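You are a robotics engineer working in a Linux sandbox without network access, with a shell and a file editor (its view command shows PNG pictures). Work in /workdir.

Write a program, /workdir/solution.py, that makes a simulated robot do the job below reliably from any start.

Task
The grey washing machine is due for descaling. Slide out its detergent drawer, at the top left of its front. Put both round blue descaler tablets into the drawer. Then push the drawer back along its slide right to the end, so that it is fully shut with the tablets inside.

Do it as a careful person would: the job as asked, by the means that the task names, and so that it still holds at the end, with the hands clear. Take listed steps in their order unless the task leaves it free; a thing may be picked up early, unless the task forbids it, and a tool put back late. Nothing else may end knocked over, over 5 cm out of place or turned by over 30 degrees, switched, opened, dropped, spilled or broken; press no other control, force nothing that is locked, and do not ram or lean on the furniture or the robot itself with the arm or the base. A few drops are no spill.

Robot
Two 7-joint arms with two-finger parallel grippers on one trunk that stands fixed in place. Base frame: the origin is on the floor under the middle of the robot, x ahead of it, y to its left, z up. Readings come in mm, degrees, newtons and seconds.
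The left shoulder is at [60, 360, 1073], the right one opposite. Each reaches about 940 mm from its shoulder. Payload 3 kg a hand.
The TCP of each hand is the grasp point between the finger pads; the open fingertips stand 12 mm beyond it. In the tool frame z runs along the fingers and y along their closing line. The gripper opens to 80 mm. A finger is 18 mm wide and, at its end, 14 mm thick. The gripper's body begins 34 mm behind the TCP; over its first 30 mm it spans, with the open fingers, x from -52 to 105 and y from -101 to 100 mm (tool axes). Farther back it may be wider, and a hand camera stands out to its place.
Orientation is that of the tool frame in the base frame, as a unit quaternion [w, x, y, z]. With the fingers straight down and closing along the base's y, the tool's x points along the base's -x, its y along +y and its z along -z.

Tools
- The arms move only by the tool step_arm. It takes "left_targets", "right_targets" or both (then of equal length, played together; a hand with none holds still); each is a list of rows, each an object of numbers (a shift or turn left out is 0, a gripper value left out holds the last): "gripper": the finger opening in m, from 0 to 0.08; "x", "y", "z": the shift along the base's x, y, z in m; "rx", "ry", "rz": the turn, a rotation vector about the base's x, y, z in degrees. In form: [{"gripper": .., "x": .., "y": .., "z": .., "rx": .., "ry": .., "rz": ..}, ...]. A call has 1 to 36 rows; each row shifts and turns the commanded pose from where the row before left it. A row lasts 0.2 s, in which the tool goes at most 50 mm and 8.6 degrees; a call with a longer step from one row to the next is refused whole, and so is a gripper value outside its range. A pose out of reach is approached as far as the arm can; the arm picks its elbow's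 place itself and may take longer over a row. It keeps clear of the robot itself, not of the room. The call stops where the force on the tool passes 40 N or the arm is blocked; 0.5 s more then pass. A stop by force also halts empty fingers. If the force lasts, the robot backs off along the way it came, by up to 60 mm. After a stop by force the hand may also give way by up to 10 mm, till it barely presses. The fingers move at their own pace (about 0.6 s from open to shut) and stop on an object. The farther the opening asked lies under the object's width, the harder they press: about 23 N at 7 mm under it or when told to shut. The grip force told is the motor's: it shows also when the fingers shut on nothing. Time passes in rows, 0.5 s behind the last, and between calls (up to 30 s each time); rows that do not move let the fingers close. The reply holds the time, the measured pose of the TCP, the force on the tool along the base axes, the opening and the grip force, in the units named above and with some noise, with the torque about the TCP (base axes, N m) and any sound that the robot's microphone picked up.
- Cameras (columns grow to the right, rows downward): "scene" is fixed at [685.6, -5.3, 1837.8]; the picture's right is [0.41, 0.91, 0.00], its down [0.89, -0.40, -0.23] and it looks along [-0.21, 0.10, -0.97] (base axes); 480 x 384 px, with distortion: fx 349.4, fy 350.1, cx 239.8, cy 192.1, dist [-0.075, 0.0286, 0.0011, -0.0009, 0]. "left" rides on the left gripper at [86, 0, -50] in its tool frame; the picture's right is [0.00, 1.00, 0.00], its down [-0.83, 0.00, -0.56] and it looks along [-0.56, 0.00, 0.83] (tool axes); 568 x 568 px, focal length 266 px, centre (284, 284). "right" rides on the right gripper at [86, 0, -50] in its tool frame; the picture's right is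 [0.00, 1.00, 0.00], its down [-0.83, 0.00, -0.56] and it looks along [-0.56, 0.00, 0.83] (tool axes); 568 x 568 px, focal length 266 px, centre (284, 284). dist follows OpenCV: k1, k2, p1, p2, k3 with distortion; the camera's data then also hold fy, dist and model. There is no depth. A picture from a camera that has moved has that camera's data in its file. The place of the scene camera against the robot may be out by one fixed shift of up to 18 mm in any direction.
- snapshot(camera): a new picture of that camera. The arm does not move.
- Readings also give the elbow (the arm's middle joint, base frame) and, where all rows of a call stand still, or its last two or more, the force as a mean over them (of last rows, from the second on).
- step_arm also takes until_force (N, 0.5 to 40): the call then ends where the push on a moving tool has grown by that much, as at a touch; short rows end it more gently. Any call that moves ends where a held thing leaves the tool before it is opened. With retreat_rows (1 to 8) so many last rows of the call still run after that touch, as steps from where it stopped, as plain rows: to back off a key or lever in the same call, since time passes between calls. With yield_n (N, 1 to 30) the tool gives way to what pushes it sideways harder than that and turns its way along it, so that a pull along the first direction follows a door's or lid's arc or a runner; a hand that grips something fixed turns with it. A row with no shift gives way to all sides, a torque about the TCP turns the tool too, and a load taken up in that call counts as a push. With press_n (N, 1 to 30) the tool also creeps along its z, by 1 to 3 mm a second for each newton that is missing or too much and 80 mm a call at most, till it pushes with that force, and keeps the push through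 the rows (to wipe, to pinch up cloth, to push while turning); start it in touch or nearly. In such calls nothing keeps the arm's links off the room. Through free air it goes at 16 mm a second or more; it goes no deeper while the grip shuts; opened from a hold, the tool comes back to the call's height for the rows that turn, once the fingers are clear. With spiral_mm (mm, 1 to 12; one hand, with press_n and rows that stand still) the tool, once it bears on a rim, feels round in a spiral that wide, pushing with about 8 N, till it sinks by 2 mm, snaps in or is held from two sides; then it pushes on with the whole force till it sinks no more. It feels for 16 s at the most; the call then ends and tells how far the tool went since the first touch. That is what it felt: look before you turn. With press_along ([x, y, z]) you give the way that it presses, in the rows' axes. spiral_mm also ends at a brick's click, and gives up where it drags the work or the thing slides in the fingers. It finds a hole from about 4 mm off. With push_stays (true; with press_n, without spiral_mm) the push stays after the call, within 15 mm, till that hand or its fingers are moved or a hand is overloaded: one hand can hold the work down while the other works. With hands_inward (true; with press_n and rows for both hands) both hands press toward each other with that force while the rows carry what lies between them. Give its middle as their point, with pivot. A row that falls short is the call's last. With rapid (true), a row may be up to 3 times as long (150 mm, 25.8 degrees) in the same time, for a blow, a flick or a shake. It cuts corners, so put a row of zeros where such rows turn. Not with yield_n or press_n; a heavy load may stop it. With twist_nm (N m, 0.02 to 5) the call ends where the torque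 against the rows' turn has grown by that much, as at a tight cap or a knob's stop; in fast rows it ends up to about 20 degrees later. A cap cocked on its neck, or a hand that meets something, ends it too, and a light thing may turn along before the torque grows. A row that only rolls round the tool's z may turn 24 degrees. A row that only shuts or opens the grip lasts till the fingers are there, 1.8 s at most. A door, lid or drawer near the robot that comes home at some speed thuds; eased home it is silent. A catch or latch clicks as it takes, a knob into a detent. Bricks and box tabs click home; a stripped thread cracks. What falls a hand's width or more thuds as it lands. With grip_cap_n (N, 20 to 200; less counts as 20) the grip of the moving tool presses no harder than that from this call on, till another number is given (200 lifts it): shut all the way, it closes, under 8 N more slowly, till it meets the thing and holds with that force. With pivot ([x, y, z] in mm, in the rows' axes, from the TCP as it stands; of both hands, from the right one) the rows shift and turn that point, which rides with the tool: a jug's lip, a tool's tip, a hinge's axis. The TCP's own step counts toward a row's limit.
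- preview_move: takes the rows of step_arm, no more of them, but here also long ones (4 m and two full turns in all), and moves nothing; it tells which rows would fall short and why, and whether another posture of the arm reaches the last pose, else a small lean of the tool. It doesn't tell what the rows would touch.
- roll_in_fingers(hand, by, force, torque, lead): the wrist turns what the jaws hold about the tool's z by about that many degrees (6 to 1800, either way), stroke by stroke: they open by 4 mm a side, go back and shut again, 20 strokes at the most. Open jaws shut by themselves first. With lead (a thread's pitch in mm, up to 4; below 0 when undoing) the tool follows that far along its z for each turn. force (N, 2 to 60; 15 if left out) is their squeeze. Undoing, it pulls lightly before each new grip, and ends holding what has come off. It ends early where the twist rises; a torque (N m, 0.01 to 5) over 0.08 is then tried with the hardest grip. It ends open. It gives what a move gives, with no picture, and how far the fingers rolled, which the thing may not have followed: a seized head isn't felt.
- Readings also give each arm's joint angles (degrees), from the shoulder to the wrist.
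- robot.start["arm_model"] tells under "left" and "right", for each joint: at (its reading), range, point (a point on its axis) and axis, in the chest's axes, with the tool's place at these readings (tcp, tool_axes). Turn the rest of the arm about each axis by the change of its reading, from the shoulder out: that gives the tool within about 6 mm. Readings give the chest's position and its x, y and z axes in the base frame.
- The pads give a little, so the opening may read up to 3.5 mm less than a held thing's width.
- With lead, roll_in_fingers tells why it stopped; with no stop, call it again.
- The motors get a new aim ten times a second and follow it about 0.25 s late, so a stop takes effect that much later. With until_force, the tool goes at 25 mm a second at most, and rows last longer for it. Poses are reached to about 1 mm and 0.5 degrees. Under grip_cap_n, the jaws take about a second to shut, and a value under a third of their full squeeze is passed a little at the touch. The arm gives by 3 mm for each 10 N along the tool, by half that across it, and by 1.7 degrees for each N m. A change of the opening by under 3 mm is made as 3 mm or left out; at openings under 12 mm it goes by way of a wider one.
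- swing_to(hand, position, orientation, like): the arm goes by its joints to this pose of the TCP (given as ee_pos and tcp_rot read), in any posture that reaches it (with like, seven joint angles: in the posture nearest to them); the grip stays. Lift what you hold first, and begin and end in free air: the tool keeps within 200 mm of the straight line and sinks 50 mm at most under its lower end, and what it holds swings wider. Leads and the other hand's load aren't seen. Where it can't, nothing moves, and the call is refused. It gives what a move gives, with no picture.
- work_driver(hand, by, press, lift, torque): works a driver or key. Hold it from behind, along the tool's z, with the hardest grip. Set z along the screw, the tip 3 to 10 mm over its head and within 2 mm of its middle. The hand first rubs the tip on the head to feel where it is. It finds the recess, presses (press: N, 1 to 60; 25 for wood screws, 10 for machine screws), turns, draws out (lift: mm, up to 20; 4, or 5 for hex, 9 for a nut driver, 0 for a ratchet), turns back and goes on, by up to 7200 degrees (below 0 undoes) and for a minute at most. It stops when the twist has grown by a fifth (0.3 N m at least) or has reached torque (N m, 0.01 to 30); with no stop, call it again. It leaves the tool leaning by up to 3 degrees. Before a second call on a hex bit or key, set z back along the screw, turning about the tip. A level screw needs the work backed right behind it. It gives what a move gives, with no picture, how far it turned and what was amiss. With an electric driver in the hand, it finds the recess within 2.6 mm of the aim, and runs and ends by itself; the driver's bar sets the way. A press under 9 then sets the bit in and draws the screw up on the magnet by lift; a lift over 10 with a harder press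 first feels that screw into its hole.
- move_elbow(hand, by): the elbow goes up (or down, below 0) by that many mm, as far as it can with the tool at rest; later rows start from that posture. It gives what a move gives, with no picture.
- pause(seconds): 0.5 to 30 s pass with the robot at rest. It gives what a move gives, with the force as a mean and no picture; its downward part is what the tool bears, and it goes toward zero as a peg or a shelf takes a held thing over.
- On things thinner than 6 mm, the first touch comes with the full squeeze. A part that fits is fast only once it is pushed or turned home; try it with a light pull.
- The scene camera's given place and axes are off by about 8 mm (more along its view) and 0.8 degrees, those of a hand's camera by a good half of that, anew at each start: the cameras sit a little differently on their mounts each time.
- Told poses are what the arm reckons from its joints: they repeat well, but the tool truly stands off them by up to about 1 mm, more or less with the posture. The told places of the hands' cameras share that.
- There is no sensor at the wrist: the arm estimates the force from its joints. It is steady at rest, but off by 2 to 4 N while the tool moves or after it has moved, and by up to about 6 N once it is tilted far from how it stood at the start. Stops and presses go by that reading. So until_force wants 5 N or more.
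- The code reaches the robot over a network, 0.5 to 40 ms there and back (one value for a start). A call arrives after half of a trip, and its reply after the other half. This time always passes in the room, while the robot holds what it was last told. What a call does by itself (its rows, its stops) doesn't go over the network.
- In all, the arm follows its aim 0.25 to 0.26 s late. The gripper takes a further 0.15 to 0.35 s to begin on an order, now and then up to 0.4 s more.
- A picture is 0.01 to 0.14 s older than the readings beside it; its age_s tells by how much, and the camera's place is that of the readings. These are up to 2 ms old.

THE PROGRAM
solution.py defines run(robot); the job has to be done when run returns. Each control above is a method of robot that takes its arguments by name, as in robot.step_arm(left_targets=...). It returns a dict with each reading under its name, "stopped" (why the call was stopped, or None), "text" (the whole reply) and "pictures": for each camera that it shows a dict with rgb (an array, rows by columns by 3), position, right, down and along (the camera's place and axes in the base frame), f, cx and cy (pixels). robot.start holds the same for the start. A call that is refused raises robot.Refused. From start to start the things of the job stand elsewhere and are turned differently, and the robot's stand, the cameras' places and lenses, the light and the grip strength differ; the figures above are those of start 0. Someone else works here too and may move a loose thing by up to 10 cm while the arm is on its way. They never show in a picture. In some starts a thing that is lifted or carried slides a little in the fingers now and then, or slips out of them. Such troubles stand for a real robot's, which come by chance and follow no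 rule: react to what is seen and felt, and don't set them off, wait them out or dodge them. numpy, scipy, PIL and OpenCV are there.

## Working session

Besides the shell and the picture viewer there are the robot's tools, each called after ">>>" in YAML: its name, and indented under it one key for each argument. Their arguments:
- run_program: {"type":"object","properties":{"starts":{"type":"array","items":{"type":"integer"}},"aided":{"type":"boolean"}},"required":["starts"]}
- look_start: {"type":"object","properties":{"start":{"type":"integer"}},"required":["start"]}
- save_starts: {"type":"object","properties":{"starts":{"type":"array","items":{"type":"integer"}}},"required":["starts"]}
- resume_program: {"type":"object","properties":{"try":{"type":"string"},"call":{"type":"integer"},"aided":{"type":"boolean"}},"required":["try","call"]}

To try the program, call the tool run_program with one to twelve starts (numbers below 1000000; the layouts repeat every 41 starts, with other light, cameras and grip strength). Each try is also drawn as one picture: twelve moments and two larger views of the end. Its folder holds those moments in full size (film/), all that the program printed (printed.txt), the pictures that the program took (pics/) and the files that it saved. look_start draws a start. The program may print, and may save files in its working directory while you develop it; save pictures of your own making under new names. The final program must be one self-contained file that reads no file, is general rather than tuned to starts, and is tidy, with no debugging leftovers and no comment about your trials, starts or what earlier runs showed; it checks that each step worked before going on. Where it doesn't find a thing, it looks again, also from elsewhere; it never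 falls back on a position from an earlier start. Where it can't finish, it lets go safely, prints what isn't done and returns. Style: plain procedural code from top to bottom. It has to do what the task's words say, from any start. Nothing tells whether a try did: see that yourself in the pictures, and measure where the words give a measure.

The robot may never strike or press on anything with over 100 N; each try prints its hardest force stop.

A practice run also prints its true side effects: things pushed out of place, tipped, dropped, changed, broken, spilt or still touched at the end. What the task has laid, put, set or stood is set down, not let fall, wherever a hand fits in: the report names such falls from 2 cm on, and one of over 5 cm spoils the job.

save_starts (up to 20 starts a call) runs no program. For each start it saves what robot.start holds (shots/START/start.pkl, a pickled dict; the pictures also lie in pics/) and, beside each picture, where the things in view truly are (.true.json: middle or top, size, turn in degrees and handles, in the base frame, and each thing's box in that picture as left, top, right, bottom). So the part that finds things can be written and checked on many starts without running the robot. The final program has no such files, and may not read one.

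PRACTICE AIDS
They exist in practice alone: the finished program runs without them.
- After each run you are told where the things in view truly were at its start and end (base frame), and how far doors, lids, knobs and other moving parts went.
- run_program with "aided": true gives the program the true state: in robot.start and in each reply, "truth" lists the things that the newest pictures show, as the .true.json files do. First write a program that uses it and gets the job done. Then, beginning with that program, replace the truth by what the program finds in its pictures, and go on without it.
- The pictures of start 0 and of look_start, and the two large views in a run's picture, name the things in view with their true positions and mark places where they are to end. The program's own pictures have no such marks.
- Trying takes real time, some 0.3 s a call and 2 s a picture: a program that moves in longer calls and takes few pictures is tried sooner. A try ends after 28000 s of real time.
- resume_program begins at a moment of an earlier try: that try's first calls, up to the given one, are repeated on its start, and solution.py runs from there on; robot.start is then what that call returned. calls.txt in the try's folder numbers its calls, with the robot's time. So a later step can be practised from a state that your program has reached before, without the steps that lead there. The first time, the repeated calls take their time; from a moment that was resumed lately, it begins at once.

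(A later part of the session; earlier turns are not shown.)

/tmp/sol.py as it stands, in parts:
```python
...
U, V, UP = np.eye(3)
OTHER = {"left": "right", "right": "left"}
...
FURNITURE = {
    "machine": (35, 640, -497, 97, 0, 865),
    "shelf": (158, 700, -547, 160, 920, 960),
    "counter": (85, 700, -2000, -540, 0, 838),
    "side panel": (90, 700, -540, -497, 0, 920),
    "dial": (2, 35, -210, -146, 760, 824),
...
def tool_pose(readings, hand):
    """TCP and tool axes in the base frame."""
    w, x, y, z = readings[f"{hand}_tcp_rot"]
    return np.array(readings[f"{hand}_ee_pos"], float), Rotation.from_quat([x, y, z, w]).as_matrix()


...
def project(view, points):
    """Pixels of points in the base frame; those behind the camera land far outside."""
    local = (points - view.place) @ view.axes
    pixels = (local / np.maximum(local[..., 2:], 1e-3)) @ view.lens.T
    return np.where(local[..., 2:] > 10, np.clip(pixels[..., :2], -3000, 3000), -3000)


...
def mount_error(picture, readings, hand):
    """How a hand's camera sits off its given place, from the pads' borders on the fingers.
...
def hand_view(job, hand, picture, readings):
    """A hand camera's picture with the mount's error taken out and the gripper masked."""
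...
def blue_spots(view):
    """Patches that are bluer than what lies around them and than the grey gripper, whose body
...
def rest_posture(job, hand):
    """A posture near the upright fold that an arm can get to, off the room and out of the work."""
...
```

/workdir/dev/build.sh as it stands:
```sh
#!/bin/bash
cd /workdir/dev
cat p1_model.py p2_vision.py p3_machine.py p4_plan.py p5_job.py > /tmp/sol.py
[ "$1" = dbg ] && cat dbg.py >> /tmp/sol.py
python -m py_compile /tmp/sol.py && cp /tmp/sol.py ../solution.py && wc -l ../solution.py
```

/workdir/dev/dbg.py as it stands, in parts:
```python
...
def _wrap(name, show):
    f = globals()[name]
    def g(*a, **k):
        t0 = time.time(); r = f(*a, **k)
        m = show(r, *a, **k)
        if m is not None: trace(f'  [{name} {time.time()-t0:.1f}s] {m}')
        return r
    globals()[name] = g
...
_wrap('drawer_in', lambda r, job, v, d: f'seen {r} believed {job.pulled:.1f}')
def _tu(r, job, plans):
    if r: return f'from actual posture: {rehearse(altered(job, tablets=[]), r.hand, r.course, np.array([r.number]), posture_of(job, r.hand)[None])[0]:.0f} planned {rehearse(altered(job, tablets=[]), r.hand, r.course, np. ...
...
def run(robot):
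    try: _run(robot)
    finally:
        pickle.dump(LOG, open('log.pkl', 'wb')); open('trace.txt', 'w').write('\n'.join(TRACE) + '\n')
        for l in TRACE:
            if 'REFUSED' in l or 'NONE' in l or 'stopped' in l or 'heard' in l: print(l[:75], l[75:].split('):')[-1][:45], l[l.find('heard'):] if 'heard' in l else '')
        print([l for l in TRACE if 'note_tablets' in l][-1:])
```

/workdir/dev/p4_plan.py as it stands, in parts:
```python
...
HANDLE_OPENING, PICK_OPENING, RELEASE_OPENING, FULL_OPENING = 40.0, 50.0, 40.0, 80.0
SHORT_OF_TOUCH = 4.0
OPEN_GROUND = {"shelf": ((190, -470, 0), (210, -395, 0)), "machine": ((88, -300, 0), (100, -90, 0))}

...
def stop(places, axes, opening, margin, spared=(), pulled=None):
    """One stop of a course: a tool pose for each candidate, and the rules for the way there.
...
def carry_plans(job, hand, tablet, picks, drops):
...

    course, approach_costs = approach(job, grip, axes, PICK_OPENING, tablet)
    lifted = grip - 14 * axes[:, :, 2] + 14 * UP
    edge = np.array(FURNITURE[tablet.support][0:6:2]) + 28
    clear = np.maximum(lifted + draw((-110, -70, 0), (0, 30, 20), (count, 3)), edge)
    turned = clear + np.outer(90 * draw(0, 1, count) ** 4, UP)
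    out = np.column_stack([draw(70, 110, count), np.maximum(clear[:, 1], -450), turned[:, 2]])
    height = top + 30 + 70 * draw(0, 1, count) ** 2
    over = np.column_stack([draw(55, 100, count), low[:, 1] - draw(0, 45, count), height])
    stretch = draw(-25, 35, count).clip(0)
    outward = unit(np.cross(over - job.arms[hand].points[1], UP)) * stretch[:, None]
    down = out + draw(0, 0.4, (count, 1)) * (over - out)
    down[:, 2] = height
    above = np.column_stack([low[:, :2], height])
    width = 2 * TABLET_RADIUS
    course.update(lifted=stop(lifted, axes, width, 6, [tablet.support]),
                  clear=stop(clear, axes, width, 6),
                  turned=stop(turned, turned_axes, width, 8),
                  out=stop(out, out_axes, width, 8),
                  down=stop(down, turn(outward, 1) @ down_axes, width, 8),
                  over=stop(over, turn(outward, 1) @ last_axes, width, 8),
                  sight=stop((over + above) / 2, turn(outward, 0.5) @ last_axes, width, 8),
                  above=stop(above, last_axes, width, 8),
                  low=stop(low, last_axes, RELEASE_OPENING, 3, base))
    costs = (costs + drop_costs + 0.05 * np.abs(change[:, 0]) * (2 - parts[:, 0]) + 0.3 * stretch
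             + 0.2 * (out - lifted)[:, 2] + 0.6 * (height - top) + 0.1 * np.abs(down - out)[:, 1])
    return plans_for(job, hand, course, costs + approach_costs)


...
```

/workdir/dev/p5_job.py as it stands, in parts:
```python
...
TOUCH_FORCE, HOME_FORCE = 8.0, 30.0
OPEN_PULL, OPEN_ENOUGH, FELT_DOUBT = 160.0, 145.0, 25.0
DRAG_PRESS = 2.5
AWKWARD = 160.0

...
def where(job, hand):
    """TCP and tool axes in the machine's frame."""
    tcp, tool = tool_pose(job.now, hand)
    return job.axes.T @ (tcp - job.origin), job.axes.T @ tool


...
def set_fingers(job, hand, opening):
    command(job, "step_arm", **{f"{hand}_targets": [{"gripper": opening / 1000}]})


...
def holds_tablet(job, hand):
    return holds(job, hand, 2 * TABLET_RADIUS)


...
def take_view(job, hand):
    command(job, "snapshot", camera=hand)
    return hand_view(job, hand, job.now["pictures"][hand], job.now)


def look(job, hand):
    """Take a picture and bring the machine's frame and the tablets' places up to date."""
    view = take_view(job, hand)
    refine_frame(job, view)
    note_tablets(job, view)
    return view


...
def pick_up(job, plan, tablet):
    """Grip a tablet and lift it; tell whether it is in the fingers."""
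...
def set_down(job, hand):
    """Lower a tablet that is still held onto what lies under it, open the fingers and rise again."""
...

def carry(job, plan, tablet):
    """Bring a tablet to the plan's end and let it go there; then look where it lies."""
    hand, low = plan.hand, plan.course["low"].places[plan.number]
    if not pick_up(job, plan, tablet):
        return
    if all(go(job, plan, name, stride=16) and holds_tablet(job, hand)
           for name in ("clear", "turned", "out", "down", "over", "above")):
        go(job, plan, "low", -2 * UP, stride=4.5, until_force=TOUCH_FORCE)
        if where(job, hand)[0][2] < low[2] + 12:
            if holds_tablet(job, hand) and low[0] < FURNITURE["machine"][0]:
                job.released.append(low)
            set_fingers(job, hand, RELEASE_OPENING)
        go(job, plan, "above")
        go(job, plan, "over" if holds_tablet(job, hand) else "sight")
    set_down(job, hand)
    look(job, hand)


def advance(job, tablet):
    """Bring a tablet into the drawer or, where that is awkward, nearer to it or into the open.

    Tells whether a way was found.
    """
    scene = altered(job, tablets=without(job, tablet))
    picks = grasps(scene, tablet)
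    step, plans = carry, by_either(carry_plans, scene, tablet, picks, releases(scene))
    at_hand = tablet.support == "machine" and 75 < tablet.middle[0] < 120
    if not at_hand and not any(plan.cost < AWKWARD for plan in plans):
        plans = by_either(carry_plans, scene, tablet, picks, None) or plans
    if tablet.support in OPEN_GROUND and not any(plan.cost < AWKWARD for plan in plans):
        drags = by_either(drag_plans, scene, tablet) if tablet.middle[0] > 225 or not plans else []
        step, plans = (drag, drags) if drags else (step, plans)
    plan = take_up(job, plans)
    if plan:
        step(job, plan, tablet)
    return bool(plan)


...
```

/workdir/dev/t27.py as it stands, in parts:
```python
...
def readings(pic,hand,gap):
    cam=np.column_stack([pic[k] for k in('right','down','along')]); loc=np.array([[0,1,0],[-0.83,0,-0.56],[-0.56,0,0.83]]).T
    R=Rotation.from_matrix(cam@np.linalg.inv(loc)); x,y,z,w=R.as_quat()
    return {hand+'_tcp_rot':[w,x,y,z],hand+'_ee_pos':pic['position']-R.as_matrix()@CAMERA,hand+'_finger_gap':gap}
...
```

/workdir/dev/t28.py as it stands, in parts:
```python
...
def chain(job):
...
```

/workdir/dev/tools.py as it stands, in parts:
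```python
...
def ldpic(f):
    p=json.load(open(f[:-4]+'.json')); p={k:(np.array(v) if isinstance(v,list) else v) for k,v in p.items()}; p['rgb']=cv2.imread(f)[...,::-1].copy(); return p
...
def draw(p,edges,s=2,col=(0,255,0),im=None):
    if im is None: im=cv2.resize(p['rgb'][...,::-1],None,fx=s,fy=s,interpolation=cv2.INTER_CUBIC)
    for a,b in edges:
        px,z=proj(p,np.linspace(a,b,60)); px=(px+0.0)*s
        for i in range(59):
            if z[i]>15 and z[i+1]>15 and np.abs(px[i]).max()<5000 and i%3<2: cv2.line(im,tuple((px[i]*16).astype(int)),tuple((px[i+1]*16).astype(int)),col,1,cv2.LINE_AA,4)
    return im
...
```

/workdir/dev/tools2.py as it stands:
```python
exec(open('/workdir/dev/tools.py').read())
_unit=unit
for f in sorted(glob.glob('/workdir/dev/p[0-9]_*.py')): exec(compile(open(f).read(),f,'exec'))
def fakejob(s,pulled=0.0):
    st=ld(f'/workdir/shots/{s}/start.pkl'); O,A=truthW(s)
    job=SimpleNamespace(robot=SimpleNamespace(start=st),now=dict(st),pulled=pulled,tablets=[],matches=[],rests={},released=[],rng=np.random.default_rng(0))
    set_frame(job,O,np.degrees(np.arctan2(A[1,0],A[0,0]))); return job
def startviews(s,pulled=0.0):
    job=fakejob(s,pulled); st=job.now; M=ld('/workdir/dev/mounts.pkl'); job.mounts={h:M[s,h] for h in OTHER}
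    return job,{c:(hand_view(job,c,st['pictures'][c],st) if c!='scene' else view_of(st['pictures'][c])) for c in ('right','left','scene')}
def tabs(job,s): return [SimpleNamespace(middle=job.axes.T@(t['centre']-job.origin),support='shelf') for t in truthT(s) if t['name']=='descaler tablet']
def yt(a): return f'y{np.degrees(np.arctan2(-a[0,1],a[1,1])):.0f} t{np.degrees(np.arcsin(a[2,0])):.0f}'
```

View /workdir/v/m158.png

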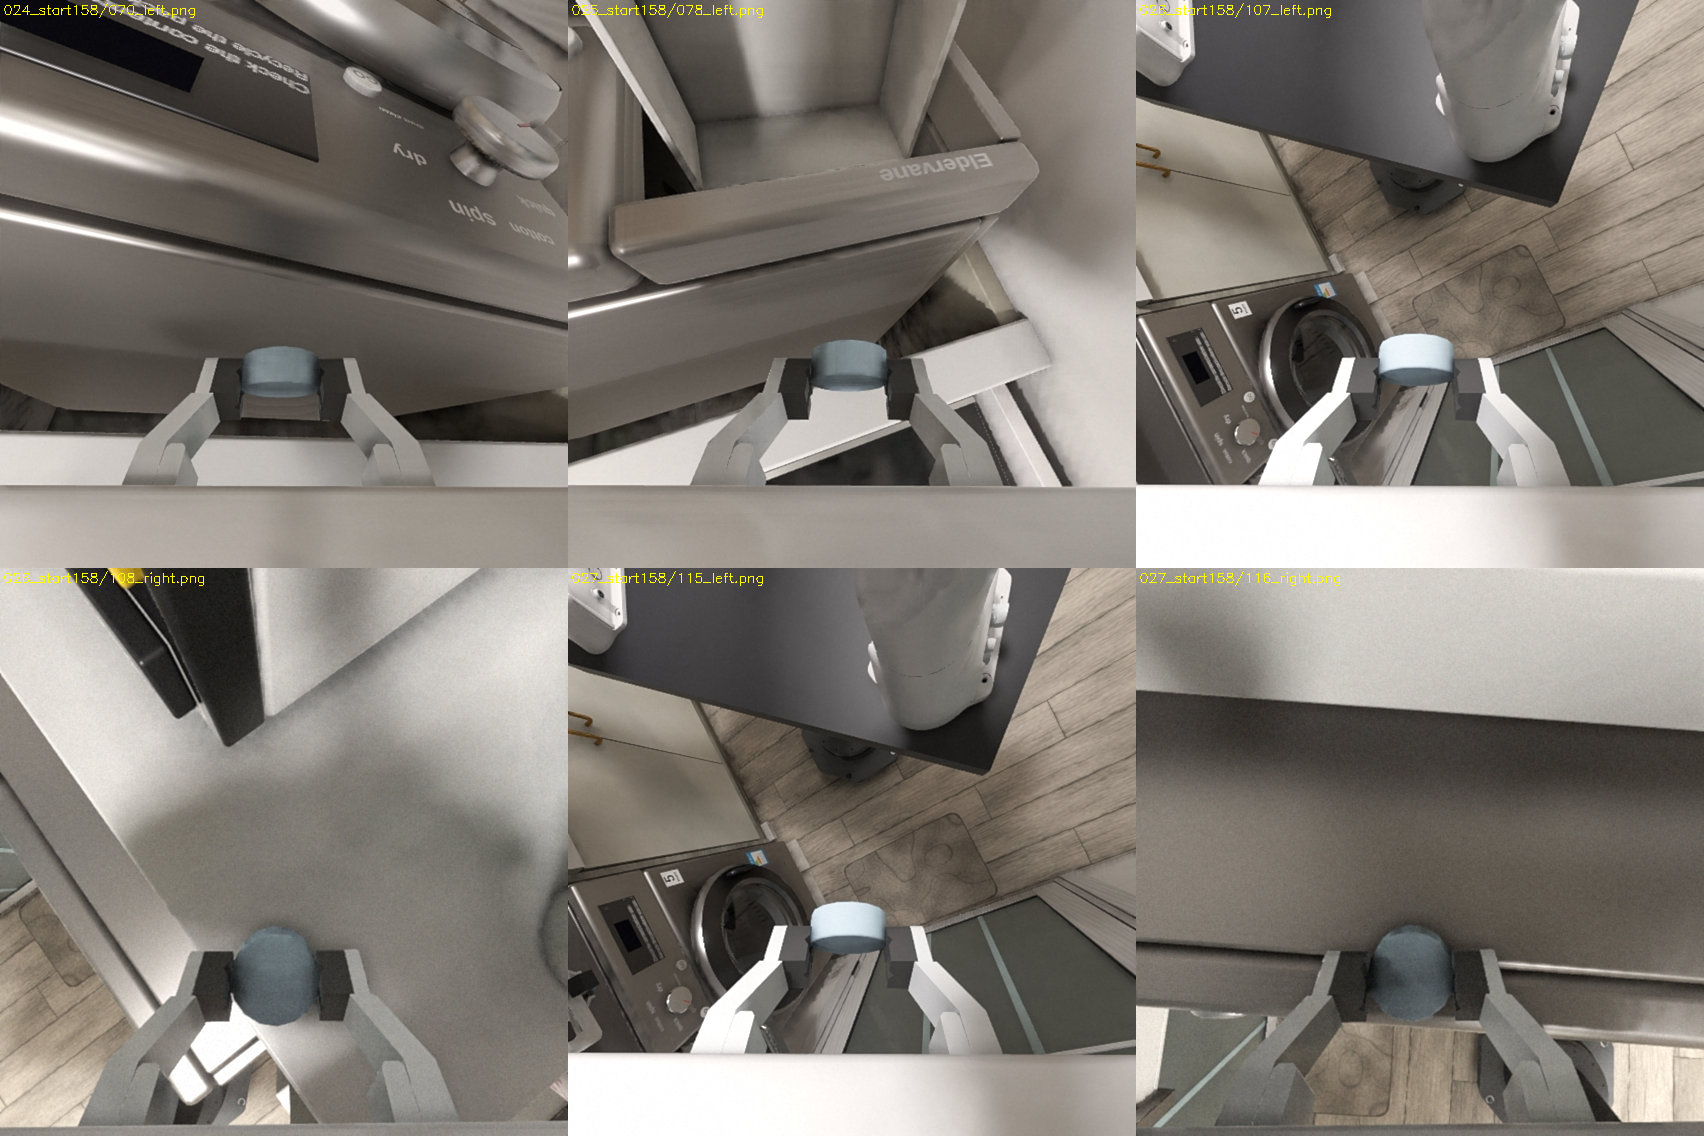

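```bash
cd /workdir; cat > solution.py <<'EOF'
import numpy as np
O=np.array([914.4,189.0,0]); c=np.cos(np.radians(-45)); s=np.sin(np.radians(-45)); A=np.array([[c,-s,0],[s,c,0],[0,0,1]])
def run(robot):
    now=[robot.start]
    def at(): return A.T@(np.array(now[0]['right_ee_pos'])-O)
    def go(p,n,**k):
        d=A@(np.array(p)-at())/1000/n
        now[0]=robot.step_arm(right_targets=[dict(x=d[0],y=d[1],z=d[2])]*n,**k)
    for u in (90,70,60,52,46,40,68):
        go((u,-268,895),5); go((u,-268,865),15,until_force=6); print(u,at().round(1),now[0]['right_contact_force'])
    robot.step_arm(right_targets=[dict(gripper=0.04)]); go((u-20,-268,930),5); robot.snapshot(camera='right')
EOF
```

```text
(no output)
```

>>> resume_program:
  try: "023_start158"
  call: 34

```text
start 158: the program ran to its end; ended at 111 s after 17 calls; force stops 0; side effects: none; picture: runs/028_start158/film.png
truly, at the start (base frame, mm): detergent drawer middle [978.0, 125.0, 763.0], slid to 0.0 (shut 0.0, open 164.0); descaler tablet middle [761.0, -237.0, 966.0], turned -56.0 degrees; descaler tablet middle [669.0, -308.0, 966.0], turned -50.0 degrees; microwave time dial middle [865.0, -169.0, 1108.0], turned to 0.0 degrees (shut 0.0, open 300.0); microwave start button middle [858.0, -188.0, 1048.0], slid to -0.0 (shut 0.0, open 3.0); bag clip jaw middle [942.0, -158.0, 1232.0], turned to -0.0 degrees (shut 0.0, open 120.0); bag clip middle [943.0, -158.0, 1225.0], turned -133.0 degrees; microwave stop button middle [884.0, -162.0, 1048.0], slid to -0.0 (shut 0.0, open 3.0); microwave door release button middle [868.0, -172.0, 1005.0], slid to -0.0 (shut 0.0, open 10.0); air freshener pot middle [781.0, -399.0, 990.0], turned -135.0 degrees; pothos plant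 middle [869.0, -461.0, 1116.0], turned -135.0 degrees; white storage tub middle [1062.0, -188.0, 1289.0], turned -137.0 degrees; laundry soap bottle middle [688.0, -464.0, 916.0], turned -125.0 degrees; dish rag middle [629.0, -379.0, 843.0], its own corners [[629.0, -333.0, 837.0], [522.0, -378.0, 838.0], [630.0, -479.0, 837.0], [721.0, -393.0, 838.0]], 75% lying open; microwave door middle [1034.0, -27.0, 1098.0], turned to 0.0 degrees (shut 0.0, open 88.0); pink strainer tub middle [1090.0, -163.0, 1302.0], turned -137.0 degrees
truly, at the end (base frame, mm): detergent drawer middle [865.0, 238.0, 763.0], slid to 160.2 (shut 0.0, open 164.0); descaler tablet middle [761.0, -237.0, 966.0], turned -56.0 degrees; inside of the detergent drawer top [906.0, 197.0, 731.0], turned -135.0 degrees; descaler tablet middle [774.0, -50.0, 871.0], turned -59.0 degrees; washing machine programme dial middle [800.0, 51.0, 792.0], turned to 0.0 degrees (shut 0.0, open 250.0); washing machine start button middle [767.0, -3.0, 742.0], slid to -0.0 (shut 0.0, open 3.0); microwave door release button middle [868.0, -172.0, 1005.0], slid to -0.0 (shut 0.0, open 10.0); microwave stop button middle [884.0, -162.0, 1048.0], slid to -0.0 (shut 0.0, open 3.0); microwave start button middle [858.0, -188.0, 1048.0], slid to -0.0 (shut 0.0, open 3.0); washing machine power button middle [859.0, 89.0, 742.0], slid to -0.0 (shut 0.0, open 3.0); microwave time dial middle [865.0, -169.0, 1108.0], turned to 0.0 degrees (shut 0.0, open 300.0); microwave door middle [1034.0, -27.0, 1098.0], turned to 0.0 degrees (shut 0.0, open 88.0); bag clip middle [943.0, -158.0, 1225.0], turned -133.0 degrees; air freshener pot middle [781.0, -399.0, 990.0], turned -135.0 degrees; bag clip jaw middle [942.0,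 -158.0, 1232.0], turned to -0.0 degrees (shut 0.0, open 120.0); dish rag middle [629.0, -379.0, 843.0], its own corners [[629.0, -333.0, 837.0], [522.0, -378.0, 838.0], [630.0, -479.0, 837.0], [721.0, -393.0, 838.0]], 75% lying open
truly, parts that move: detergent drawer slides from 0 (shut) to 164 (open) mm: 0 at the start, 0 to 160.2 on the way, 160.2 at the end; microwave time dial turns from 0 (shut) to 300 (open) degrees: 0 at the start, 0 to 0 on the way, 0 at the end; microwave start button slides from 0 (shut) to 3 (open) mm: -0 at the start, -0 to -0 on the way, -0 at the end; bag clip jaw turns from 0 (shut) to 120 (open) degrees: -0 at the start, -0 to -0 on the way, -0 at the end; microwave stop button slides from 0 (shut) to 3 (open) mm: -0 at the start, -0 to -0 on the way, -0 at the end; microwave door release button slides from 0 (shut) to 10 (open) mm: -0 at the start, -0 to -0 on the way, -0 at the end; microwave door turns from 0 (shut) to 88 (open) degrees: 0 at the start, 0 to 0 on the way, 0 at the end; washing machine programme dial turns from 0 (shut) to 250 (open) degrees: 0 at the start, 0 to 0 on the way, 0 at the end
90 [  89.3 -268.1  880. ] [1.4, 0.1, 0.7]
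70 [  70.4 -267.6  880. ] [0.8, -1.1, 1.9]
60 [  60.  -267.9  879.9] [-0.6, -0.7, 0.6]
52 [  52.2 -268.   880.7] [-0.4, -0.8, 1.8]
46 [  45.7 -268.4  877.8] [0.0, -0.7, 0.2]
40 [  40.2 -267.6  877.9] [-1.0, -0.7, 0.8]
68 [  68.5 -267.8  880.6] [-0.1, -0.6, 1.6]
```

```bash
cd /workdir; export OMP_NUM_THREADS=1 OPENBLAS_NUM_THREADS=1; python - <<'EOF'
def sub(f,a,b):
    s=open(f).read(); assert s.count(a)==1,(f,a,s.count(a)); open(f,'w').write(s.replace(a,b))
p='dev/p4_plan.py'
sub(p,'"machine": ((88, -300, 0), (100, -90, 0))}','"machine": ((72, -300, 0), (80, -90, 0))}')
sub(p,'draw(55, 100, count), low[:, 1]','draw(66, 85, count), low[:, 1]')
sub(p,'''                  low=stop(''','''                  near=stop(low + 18 * UP, last_axes, width, 8),
                  low=stop(''')
j='dev/p5_job.py'
sub(j,'75 < tablet.middle[0] < 120','tablet.middle[0] < 120')
sub(j,'''DRAG_PRESS = 2.5
''','''DRAG_PRESS, SLID_PIXELS = 2.5, 3.0
''')
s=open(j).read(); a=s.index('def carry(job'); b=s.index('def advance(')
s=s[:a]+'''def seat_of(job, hand):
    """The picture row in which a hand's camera shows the tablet that it holds; NaN if none."""
    view = take_view(job, hand)
    tcp, tool = tool_pose(job.now, hand)
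    column, row = project(view, tcp + 9 * tool[:, 2]).astype(int)
    rows = [np.nonzero(spot)[0].mean() for spot in blue_spots(view) if spot[row, column]]
    return np.median(rows) if rows else np.nan


def carry(job, plan, tablet):
    """Bring a tablet to the plan's end and let it go there; then look where it lies.

    One that has slid in the fingers is not taken over the drawer: it is laid on the machine's top.
    """
    hand, low = plan.hand, plan.course["low"].places[plan.number]
    into_drawer = low[0] < FURNITURE["machine"][0]

    def bring(*names):
        return all(go(job, plan, name, stride=16) and holds_tablet(job, hand) for name in names)

    def slid():
        return into_drawer and abs(seat_of(job, hand) - seat) > SLID_PIXELS

    if not pick_up(job, plan, tablet):
        return
    seat = seat_of(job, hand) if into_drawer else None
    if bring("clear", "turned", "out", "down", "over") and not slid() and bring("above"):
        if bring("near"):
            go(job, plan, "low", -2 * UP, stride=4.5, until_force=TOUCH_FORCE)
            if into_drawer and holds_tablet(job, hand):
                job.released.append(low)
            set_fingers(job, hand, RELEASE_OPENING)
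        go(job, plan, "above")
        go(job, plan, "over" if holds_tablet(job, hand) else "sight")
    set_down(job, hand)
    look(job, hand)


'''+s[b:]; open(j,'w').write(s)
sub('dev/dbg.py',"def _tu(","_wrap('seat_of', lambda r, job, hand: f'{r:.1f}')\ndef _tu(")
EOF
dev/build.sh dbg; cat > /tmp/t.py <<'EOF'
import sys; sys.argv=sys.argv[:1]
exec(open('dev/t27.py').read())
job=fakejob(158%41); job.mounts={}
for h in OTHER:
    pic=ldpic(f'runs/023_start158/pics/000_{h}.png'); job.mounts[h]=mount_error(pic,readings(pic,h,80.2),h)
for f in sorted(glob.glob('runs/02[4-7]_start158/pics/*.png')):
    h='left' if 'left' in f else 'right'; pic=ldpic(f); r=readings(pic,h,30.1); view=hand_view(job,h,pic,r)
    tcp,tool=tool_pose(r,h); column,row=project(view,tcp+9*tool[:,2]).astype(int)
    S=[s for s in blue_spots(view) if s[row,column]]
    print(f[5:],column,row,np.array([np.nonzero(s)[0].mean() for s in S]),[int(s.sum()) for s in S])
EOF
python /tmp/t.py
```

```text
1366 ../solution.py
024_start158/pics/070_left.png 280 375 [371.3 371.4 371.5 371.3 371.5 371.4 371.5] [3255, 3212, 3170, 3118, 3064, 2992, 2911]
025_start158/pics/078_left.png 280 375 [365.2 365.2 365.1 365.6 366. ] [3183, 3136, 2991, 2745, 2460]
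026_start158/pics/107_left.png 280 375 [359.2 359.1 359.1 359.2 359.2 359.5 365.4 370.3 374.4 375.1 374.1] [3437, 3381, 3329, 3264, 3217, 3132, 1953, 1358, 997, 849, 553]
026_start158/pics/108_right.png 274 401 [407.8 407.7 407.7 407.5 407.  403.8] [6322, 6216, 6131, 6022, 5806, 4925]
027_start158/pics/115_left.png 280 375 [359.4 359.1 359.  359.  359.2 359.1 359.3 361.9 369.3 374.7 373.6] [3470, 3399, 3346, 3306, 3252, 3202, 3123, 2614, 1421, 932, 628]
027_start158/pics/116_right.png 274 401 [404.8 404.8 404.9 405.  405.1 405.2 405.1 404.7] [6097, 6020, 5947, 5877, 5794, 5710, 5525, 4943]
```

```bash
cd /workdir; export OMP_NUM_THREADS=1 OPENBLAS_NUM_THREADS=1; python - <<'EOF'
def sub(f,a,b):
    s=open(f).read(); assert s.count(a)==1,(f,a,s.count(a)); open(f,'w').write(s.replace(a,b))
j='dev/p5_job.py'
sub(j,'SLID_PIXELS = 2.5, 3.0','SLID_PIXELS = 2.5, 2.2')
sub(j,'''            if into_drawer and holds_tablet(job, hand):
                job.released.append(low)
''','''        if holds_tablet(job, hand) and where(job, hand)[0][2] < low[2] + 12:
            if into_drawer:
                job.released.append(low)
''')
EOF
dev/build.sh dbg; cat > dev/t33.py <<'EOF'
import sys; argv=sys.argv[1:]
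__name__='x'; exec(open('dev/t28.py').read())
for n in range(int(argv[0]),int(argv[1]),int(argv[2])):
    s=n%41; job=fakejob(s,158); job.rests={h:rest_posture(job,h) for h in OTHER}; job.rng=np.random.default_rng(n)
    job.tablets=tabs(job,s); t0=time.time()
    print(n,job.origin[:2],round(job.yaw),chain(job),f'{time.time()-t0:.0f}s',flush=True)
EOF
(python dev/t33.py 0 41 2 > /tmp/a.txt 2>&1 &  python dev/t33.py 1 41 2 > /tmp/b.txt 2>&1; wait); sort -n /tmp/a.txt /tmp/b.txt
```

```text
1367 ../solution.py
Still running in the background as job /tmp/bash_jobs.1000/3b20c435fb36 (pid 7992).
```

```bash
cat /tmp/bash_jobs.1000/3b20c435fb36/stdout
```

```text
1367 ../solution.py
0 [512. 380.] 0  dropl152/z767 relayl119 dropl144/z765 OK 66s
1 [701.  48.] -45  dropr130/z766 relayr78 dropl138/z766 OK 52s
2 [512. 380.] 0  dropl156/z769 dragr28 dropl159/z765 OK 47s
3 [666.  13.] -45  relayl87 dropr105/z764 relayr107 dropl165/z768 OK 85s
4 [631.  48.] -45  dropl151/z766 relayr139 dropr138/z765 OK 48s
5 [701.  48.] -45  dropr133/z766 dragr23 relayr60 dropr132/z765 OK 67s
6 [631.  48.] -45  dropl131/z764 dragr31 relayl71 dropr143/z767 OK 70s
7 [631. -23.] -45  relayl96 dropl108/z766 relayr89 dropl157/z771 OK 87s
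8 [843. 190.] -45  dragr69 relayr74 dropl129/z769 relayr154 dropl157/z766 OK 48s
9 [666.  83.] -45  dropr119/z765 relayl83 dropl155/z764 OK 67s
10 [772. 190.] -45  dropl137/z764 dragr28 dropl149/z766 OK 19s
11 [914. 260.] -45  relayr79 dropl195/z777 relayl79 dropl255/z782 OK 62s
12 [666.  83.] -45  dropr140/z765 relayl108 dropr128/z769 OK 60s
13 [631.  48.] -45  dropl142/z767 dragr30 relayl86 dropl133/z766 OK 82s
14 [772. 119.] -45  relayr91 dropl107/z764 relayr74 dropl156/z766 OK 87s
15 [666.  13.] -45  dropr159/z765 relayr66 dropl148/z766 OK 66s
16 [772. 190.] -45  dropl141/z765 dragr26 relayr58 dropl143/z765 OK 54s
17 [666.  13.] -45  dropr136/z765 relayr109 dropl147/z769 OK 47s
18 [631. -23.] -45  dropr149/z764 relayr115 dropl157/z767 OK 47s
19 [701. 119.] -45  dropr135/z768 relayr64 dropl154/z766 OK 70s
20 [914. 190.] -45  relayr77 dropl213/z780 relayr81 dropl286/z784 OK 45s
21 [914. 260.] -45  relayl79 dropl176/z772 relayl104 dropl239/z784 OK 58s
22 [701.  48.] -45  dropr126/z764 dropr156/z767 OK 30s
23 [772. 190.] -45  dropl133/z765 relayr59 dropl137/z773 OK 46s
24 [772. 190.] -45  dropl149/z766 relayl86 dropl174/z765 OK 42s
25 [701.  48.] -45  dropr123/z765 dragr28 dropr152/z766 OK 35s
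26 [701.  48.] -45  dropr132/z765 dragr93 relayr60 dropl133/z765 OK 65s
27 [914. 260.] -45  relayr87 dropl203/z778 relayr90 dropl227/z772 OK 62s
28 [666.  13.] -45  dropr123/z766 dropr159/z764 OK 28s
29 [701. -93.] -45  dropr123/z766 relayr123 dropr131/z766 OK 36s
30 [631.  48.] -45  dropl143/z766 relayl93 dropl130/z766 OK 65s
31 [843. 260.] -45  dropl141/z769 relayl96 dropl138/z768 OK 39s
32 [462. 430.] 0  dropl126/z764 relayr52 dropl177/z767 OK 52s
33 [843. 190.] -45  relayr71 dropl138/z766 dragr60 relayr52 dropl150/z765 OK 69s
34 [666.  84.] -45  dropl132/z766 dragr32 relayl68 dropr141/z766 OK 79s
35 [914. 190.] -45  relayr77 dropl232/z784 relayr75 dropl263/z770 OK 59s
36 [595.  13.] -45  dropl129/z766 dragr56 relayl78 dropl138/z766 OK 59s
37 [631.  48.] -45  dropl142/z765 relayr99 dropr128/z764 OK 53s
38 [631.  48.] -45  dragr27 dropl150/z768 relayr128 dropl134/z765 OK 69s
39 [772. 190.] -45  dropl148/z766 dragr39 relayr54 dropl145/z765 OK 51s
40 [631.  48.] -45  dropl146/z765 relayl126 dropl123/z768 OK 51s
```

```bash
cd /workdir; sed -i 's/^AWKWARD = 160.0/AWKWARD = 180.0/' dev/p5_job.py; python - <<'EOF'
f='dev/dbg.py'; s=open(f).read()
s=s.replace("        print([l for l in TRACE if 'note_tablets' in l][-1:])","        print([l[l.find(']'):] for l in TRACE if 'note_tablets' in l][-1:], [l.split()[-1] for l in TRACE if 'seat_of' in l])")
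s=s.replace("if 'REFUSED' in l or 'NONE' in l or 'stopped' in l or 'heard' in l: print(l[:75], l[75:].split('):')[-1][:45], l[l.find('heard'):] if 'heard' in l else '')","if 'NONE' in l or ('stopped' in l or 'heard' in l) and 'as much as' not in l: print(l[:40], l[75:].split('):')[-1][:45], l[l.find('heard'):] if 'heard' in l else '')")
open(f,'w').write(s)
EOF
dev/build.sh dbg
```

```text
1367 ../solution.py
```

>>> run_program:
  starts: [158,103,175,196]

```text
start 158: the program ran to its end; ended at 373 s after 193 calls; force stops 0; side effects: none; picture: runs/029_start158/film.png
truly, at the start (base frame, mm): detergent drawer middle [978.0, 125.0, 763.0], slid to 0.0 (shut 0.0, open 164.0); descaler tablet middle [761.0, -237.0, 966.0], turned -56.0 degrees; descaler tablet middle [669.0, -308.0, 966.0], turned -50.0 degrees; microwave time dial middle [865.0, -169.0, 1108.0], turned to 0.0 degrees (shut 0.0, open 300.0); microwave start button middle [858.0, -188.0, 1048.0], slid to -0.0 (shut 0.0, open 3.0); bag clip jaw middle [942.0, -158.0, 1232.0], turned to -0.0 degrees (shut 0.0, open 120.0); bag clip middle [943.0, -158.0, 1225.0], turned -133.0 degrees; microwave stop button middle [884.0, -162.0, 1048.0], slid to -0.0 (shut 0.0, open 3.0); microwave door release button middle [868.0, -172.0, 1005.0], slid to -0.0 (shut 0.0, open 10.0); air freshener pot middle [781.0, -399.0, 990.0], turned -135.0 degrees; pothos plant middle [869.0, -461.0, 1116.0], turned -135.0 degrees; white storage tub middle [1062.0, -188.0, 1289.0], turned -137.0 degrees; laundry soap bottle middle [688.0, -464.0, 916.0], turned -125.0 degrees; dish rag middle [629.0, -379.0, 843.0], its own corners [[629.0, -333.0, 837.0], [522.0, -378.0, 838.0], [630.0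, -479.0, 837.0], [721.0, -393.0, 838.0]], 75% lying open; microwave door middle [1034.0, -27.0, 1098.0], turned to 0.0 degrees (shut 0.0, open 88.0); pink strainer tub middle [1090.0, -163.0, 1302.0], turned -137.0 degrees
truly, at the end (base frame, mm): detergent drawer middle [978.0, 125.0, 763.0], slid to 0.0 (shut 0.0, open 164.0); dish rag middle [629.0, -379.0, 843.0], its own corners [[629.0, -333.0, 837.0], [522.0, -378.0, 838.0], [630.0, -479.0, 837.0], [721.0, -393.0, 838.0]], 75% lying open; laundry soap bottle middle [688.0, -464.0, 916.0], turned -125.0 degrees
truly, parts that move: detergent drawer slides from 0 (shut) to 164 (open) mm: 0 at the start, 0 to 159.2 on the way, 0 at the end; microwave time dial turns from 0 (shut) to 300 (open) degrees: 0 at the start, 0 to 0 on the way, 0 at the end; microwave start button slides from 0 (shut) to 3 (open) mm: -0 at the start, -0 to -0 on the way, -0 at the end; bag clip jaw turns from 0 (shut) to 120 (open) degrees: -0 at the start, -0 to -0 on the way, -0 at the end; microwave stop button slides from 0 (shut) to 3 (open) mm: -0 at the start, -0 to -0 on the way, -0 at the end; microwave door release button slides from 0 (shut) to 10 (open) mm: -0 at the start, -0 to -0 on the way, -0 at the end; microwave door turns from 0 (shut) to 88 (open) degrees: 0 at the start, 0 to 0 on the way, 0 at the end; washing machine programme dial turns from 0 (shut) to 250 (open) degrees: 0 at the start, 0 to 0 on the way, 0 at the end
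Both tablets are in the drawer and it is shut.
['] frame [915.5 189.4] -45.08 tray[-47.7 -16.3]0.97 tray[-48.   23.8]0.70'] ['372.2', '372.4', '366.1', '361.1', '365.9', '365.6']

start 103: the program ran to its end; ended at 260 s after 126 calls; force stops 0; side effects: none; picture: runs/029_start103/film.png
truly, at the start (base frame, mm): detergent drawer middle [978.0, 196.0, 763.0], slid to 0.0 (shut 0.0, open 164.0); descaler tablet middle [755.0, -164.0, 966.0], turned 24.0 degrees; descaler tablet middle [769.0, -232.0, 966.0], turned -158.0 degrees; air freshener pot middle [781.0, -329.0, 990.0], turned -135.0 degrees; dish rag middle [629.0, -308.0, 843.0], its own corners [[629.0, -262.0, 837.0], [522.0, -308.0, 838.0], [630.0, -408.0, 837.0], [721.0, -322.0, 838.0]], 75% lying open; microwave time dial middle [865.0, -98.0, 1108.0], turned to 0.0 degrees (shut 0.0, open 300.0); laundry soap bottle middle [688.0, -394.0, 916.0], turned -125.0 degrees; microwave start button middle [858.0, -117.0, 1048.0], slid to -0.0 (shut 0.0, open 3.0); microwave door release button middle [868.0, -101.0, 1005.0], slid to -0.0 (shut 0.0, open 10.0); microwave stop button middle [884.0, -91.0, 1048.0], slid to -0.0 (shut 0.0, open 3.0); pothos plant middle [869.0, -390.0, 1116.0], turned -135.0 degrees; bag clip middle [943.0, -87.0, 1225.0], turned -133.0 degrees; bag clip jaw middle [942.0, -88.0, 1232.0], turned to -0.0 degrees (shut 0.0, open 120.0); washroom door middle [667.0, 756.0, 998.0], turned to 0.0 degrees (shut 0.0, open 88.0)
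truly, at the end (base frame, mm): detergent drawer middle [978.0, 196.0, 763.0], slid to -0.0 (shut 0.0, open 164.0); laundry soap bottle middle [688.0, -394.0, 916.0], turned -125.0 degrees; kitchen tap spout middle [524.0, -817.0, 1072.0], turned to 0.0 degrees (shut 0.0, open -45.0); dish rag middle [629.0, -308.0, 843.0], its own corners [[629.0, -262.0, 837.0], [522.0, -308.0, 838.0], [630.0, -408.0, 837.0], [721.0, -322.0, 838.0]], 75% lying open; air freshener pot middle [781.0, -329.0, 990.0], turned -135.0 degrees
truly, parts that move: detergent drawer slides from 0 (shut) to 164 (open) mm: 0 at the start, 0 to 159.7 on the way, -0 at the end; microwave time dial turns from 0 (shut) to 300 (open) degrees: 0 at the start, 0 to 0 on the way, 0 at the end; microwave start button slides from 0 (shut) to 3 (open) mm: -0 at the start, -0 to -0 on the way, -0 at the end; microwave door release button slides from 0 (shut) to 10 (open) mm: -0 at the start, -0 to -0 on the way, -0 at the end; microwave stop button slides from 0 (shut) to 3 (open) mm: -0 at the start, -0 to -0 on the way, -0 at the end; bag clip jaw turns from 0 (shut) to 120 (open) degrees: -0 at the start, -0 to -0 on the way, -0 at the end; washroom door turns from 0 (shut) to 88 (open) degrees: 0 at the start, 0 to 0 on the way, 0 at the end; washing machine programme dial turns from 0 (shut) to 250 (open) degrees: 0 at the start, 0 to 0 on the way, 0 at the end
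Both tablets are in the drawer and it is shut.
['] frame [912.9 260.3] -44.82 tray[-58.8   0.1]0.97 tray[-62.7 -36.2]0.95'] ['402.4', '402.3', '400.9', '401.3']

start 175: the program ran to its end; ended at 302 s after 145 calls; force stops 0; side effects: none; picture: runs/029_start175/film.png
truly, at the start (base frame, mm): detergent drawer middle [978.0, 195.0, 763.0], slid to 0.0 (shut 0.0, open 164.0); descaler tablet middle [769.0, -127.0, 966.0], turned 35.0 degrees; descaler tablet middle [692.0, -274.0, 966.0], turned 128.0 degrees; microwave time dial middle [865.0, -98.0, 1108.0], turned to 0.0 degrees (shut 0.0, open 300.0); microwave start button middle [858.0, -117.0, 1048.0], slid to -0.0 (shut 0.0, open 3.0); air freshener pot middle [781.0, -329.0, 990.0], turned -135.0 degrees; microwave stop button middle [884.0, -92.0, 1048.0], slid to -0.0 (shut 0.0, open 3.0); microwave door release button middle [868.0, -101.0, 1005.0], slid to -0.0 (shut 0.0, open 10.0); dish rag middle [629.0, -308.0, 843.0], its own corners [[629.0, -262.0, 837.0], [522.0, -308.0, 838.0], [630.0, -408.0, 837.0], [721.0, -322.0, 838.0]], 75% lying open; bag clip jaw middle [942.0, -88.0, 1232.0], turned to -0.0 degrees (shut 0.0, open 120.0); bag clip middle [943.0, -87.0, 1225.0], turned -133.0 degrees; washroom door middle [667.0, 756.0, 998.0], turned to 0.0 degrees (shut 0.0, open 88.0); laundry soap bottle middle [688.0, -394.0, 916.0], turned -125.0 degrees
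truly, at the end (base frame, mm): detergent drawer middle [978.0, 195.0, 763.0], slid to 0.0 (shut 0.0, open 164.0); laundry soap bottle middle [688.0, -394.0, 916.0], turned -125.0 degrees; kitchen tap spout middle [524.0, -817.0, 1072.0], turned to 0.0 degrees (shut 0.0, open -45.0); dish rag middle [629.0, -308.0, 843.0], its own corners [[629.0, -262.0, 837.0], [522.0, -308.0, 838.0], [630.0, -408.0, 837.0], [721.0, -322.0, 838.0]], 75% lying open; air freshener pot middle [781.0, -329.0, 990.0], turned -135.0 degrees
truly, parts that move: detergent drawer slides from 0 (shut) to 164 (open) mm: 0 at the start, 0 to 158.2 on the way, 0 at the end; microwave time dial turns from 0 (shut) to 300 (open) degrees: 0 at the start, 0 to 0 on the way, 0 at the end; microwave start button slides from 0 (shut) to 3 (open) mm: -0 at the start, -0 to -0 on the way, -0 at the end; microwave stop button slides from 0 (shut) to 3 (open) mm: -0 at the start, -0 to -0 on the way, -0 at the end; microwave door release button slides from 0 (shut) to 10 (open) mm: -0 at the start, -0 to -0 on the way, -0 at the end; bag clip jaw turns from 0 (shut) to 120 (open) degrees: -0 at the start, -0 to -0 on the way, -0 at the end; washroom door turns from 0 (shut) to 88 (open) degrees: 0 at the start, 0 to 0 on the way, 0 at the end; washing machine programme dial turns from 0 (shut) to 250 (open) degrees: 0 at the start, 0 to 0 on the way, 0 at the end
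Both tablets are in the drawer and it is shut.
['] frame [913.6 260.8] -45.13 tray[-58.8   3.1]0.90 tray[-78.2 -14.8]0.73'] ['384.1', '384.3', '377.5', '378.0']

start 196: the program crashed; ended at 223 s after 125 calls; force stops 0; side effects: none; picture: runs/029_start196/film.png
truly, at the start (base frame, mm): detergent drawer middle [554.0, 430.0, 763.0], slid to 0.0 (shut 0.0, open 164.0); descaler tablet middle [647.0, 16.0, 966.0], turned 140.0 degrees; descaler tablet middle [645.0, -93.0, 966.0], turned -102.0 degrees; microwave time dial middle [681.0, 142.0, 1108.0], turned to 0.0 degrees (shut 0.0, open 300.0); microwave start button middle [690.0, 124.0, 1048.0], slid to -0.0 (shut 0.0, open 3.0); microwave stop button middle [690.0, 160.0, 1048.0], slid to -0.0 (shut 0.0, open 3.0); microwave door release button middle [686.0, 142.0, 1005.0], slid to -0.0 (shut 0.0, open 10.0); bag clip middle [728.0, 205.0, 1225.0], turned -88.0 degrees; bag clip jaw middle [728.0, 204.0, 1232.0], turned to -0.0 degrees (shut 0.0, open 120.0); microwave door middle [701.0, 362.0, 1098.0], turned to 0.0 degrees (shut 0.0, open 88.0); air freshener pot middle [785.0, -80.0, 990.0], turned -90.0 degrees; tub lid middle [770.0, 482.0, 1226.0], turned -87.0 degrees; pothos plant middle [890.0, -62.0, 1116.0], turned -90.0 degrees; white storage tub middle [835.0, 268.0, 1289.0], turned -92.0 degrees; plastic chopping board middle [795.0, 570.0, 1108.0], turned -90.0 degrees; dish rag middle [662.0, -173.0, 843.0], its own corners [[630.0, -140.0, 837.0], [587.0, -249.0, 838.0], [734.0, -243.0, 837.0], [738.0, -118.0, 838.0]], 75% lying open
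truly, at the end (base frame, mm): detergent drawer middle [554.0, 430.0, 763.0], slid to 0.0 (shut 0.0, open 164.0); descaler tablet middle [540.0, 410.0, 738.0], turned -161.0 degrees; descaler tablet middle [555.0, 446.0, 738.0], turned -44.0 degrees; washing machine power button middle [495.0, 320.0, 742.0], slid to -0.0 (shut 0.0, open 3.0); washing machine programme dial middle [480.0, 252.0, 792.0], turned to 0.0 degrees (shut 0.0, open 250.0); washing machine start button middle [495.0, 190.0, 742.0], slid to -0.0 (shut 0.0, open 3.0); microwave door middle [701.0, 362.0, 1098.0], turned to 0.0 degrees (shut 0.0, open 88.0); microwave door release button middle [686.0, 142.0, 1005.0], slid to -0.0 (shut 0.0, open 10.0); bag clip jaw middle [728.0, 204.0, 1232.0], turned to -0.0 degrees (shut 0.0, open 120.0); microwave start button middle [690.0, 124.0, 1048.0], slid to -0.0 (shut 0.0, open 3.0); bag clip middle [728.0, 205.0, 1225.0], turned -88.0 degrees; microwave time dial middle [681.0, 142.0, 1108.0], turned to 0.0 degrees (shut 0.0, open 300.0); washing machine door middle [489.0, 241.0, 455.0], turned to 0.0 degrees (shut 0.0, open 95.0); tub lid middle [770.0, 482.0, 1226.0], turned -87.0 degrees
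truly, parts that move: detergent drawer slides from 0 (shut) to 164 (open) mm: 0 at the start, 0 to 156.8 on the way, 0 at the end; microwave time dial turns from 0 (shut) to 300 (open) degrees: 0 at the start, 0 to 0 on the way, 0 at the end; microwave start button slides from 0 (shut) to 3 (open) mm: -0 at the start, -0 to -0 on the way, -0 at the end; microwave stop button slides from 0 (shut) to 3 (open) mm: -0 at the start, -0 to -0 on the way, -0 at the end; microwave door release button slides from 0 (shut) to 10 (open) mm: -0 at the start, -0 to -0 on the way, -0 at the end; bag clip jaw turns from 0 (shut) to 120 (open) degrees: -0 at the start, -0 to -0 on the way, -0 at the end; microwave door turns from 0 (shut) to 88 (open) degrees: 0 at the start, 0 to 0 on the way, 0 at the end; washing machine programme dial turns from 0 (shut) to 250 (open) degrees: 0 at the start, 0 to 0 on the way, 0 at the end
['] frame [460.1 430.5] 0.43 tray[-77.5 -20.1]0.96 tray[-62.4  16.5]0.95'] ['408.1', '384.3', '407.2', '407.8', '408.3', '406.4']
Traceback (most recent call last):
  File "solution.py", line 1362, in run
    try: _run(robot)
         ~~~~^^^^^^^
  File "solution.py", line 1303, in run
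    steps[0][1](job)
    ~~~~~~~~~~~^^^^^
  File "solution.py", line 1147, in shut_drawer
    if slide_drawer(job, [goal for goal in (0, 50, 75, 100) if not goal or goal < job.pulled - 20]):
       ~~~~~~~~~~~~^^^^^^^^^^^^^^^^^^^^^^^^^^^^^^^^^^^^^^^^^^^^^^^^^^^^^^^^^^^^^^^^^^^^^^^^^^^^^^^^
  File "solution.py", line 1131, in slide_drawer
    check_drawer(job, hand, FELT_DOUBT)
    ~~~~~~~~~~~~^^^^^^^^^^^^^^^^^^^^^^^
  File "solution.py", line 1078, in check_drawer
    seen = drawer_in(job, take_view(job, hand), doubt)
  File "solution.py", line 1320, in g
    t0 = time.time(); r = f(*a, **k)
                          ~^^^^^^^^^
  File "solution.py", line 564, in drawer_in
    scores = border_match([view], pairs)(job.origin - np.outer(pulls, job.axes @ U), job.yaw)
  File "solution.py", line 517, in match
    values = sample(image, project(view, points))
  File "solution.py", line 303, in sample
    values = cv2.remap(image, rows, None, cv2.INTER_LINEAR, borderValue=np.nan)
cv2.error: OpenCV(4.12.0) /io/opencv/modules/imgproc/src/imgwarp.cpp:1703: error: (-215:Assertion failed) !_map1.empty() in function 'remap'
```

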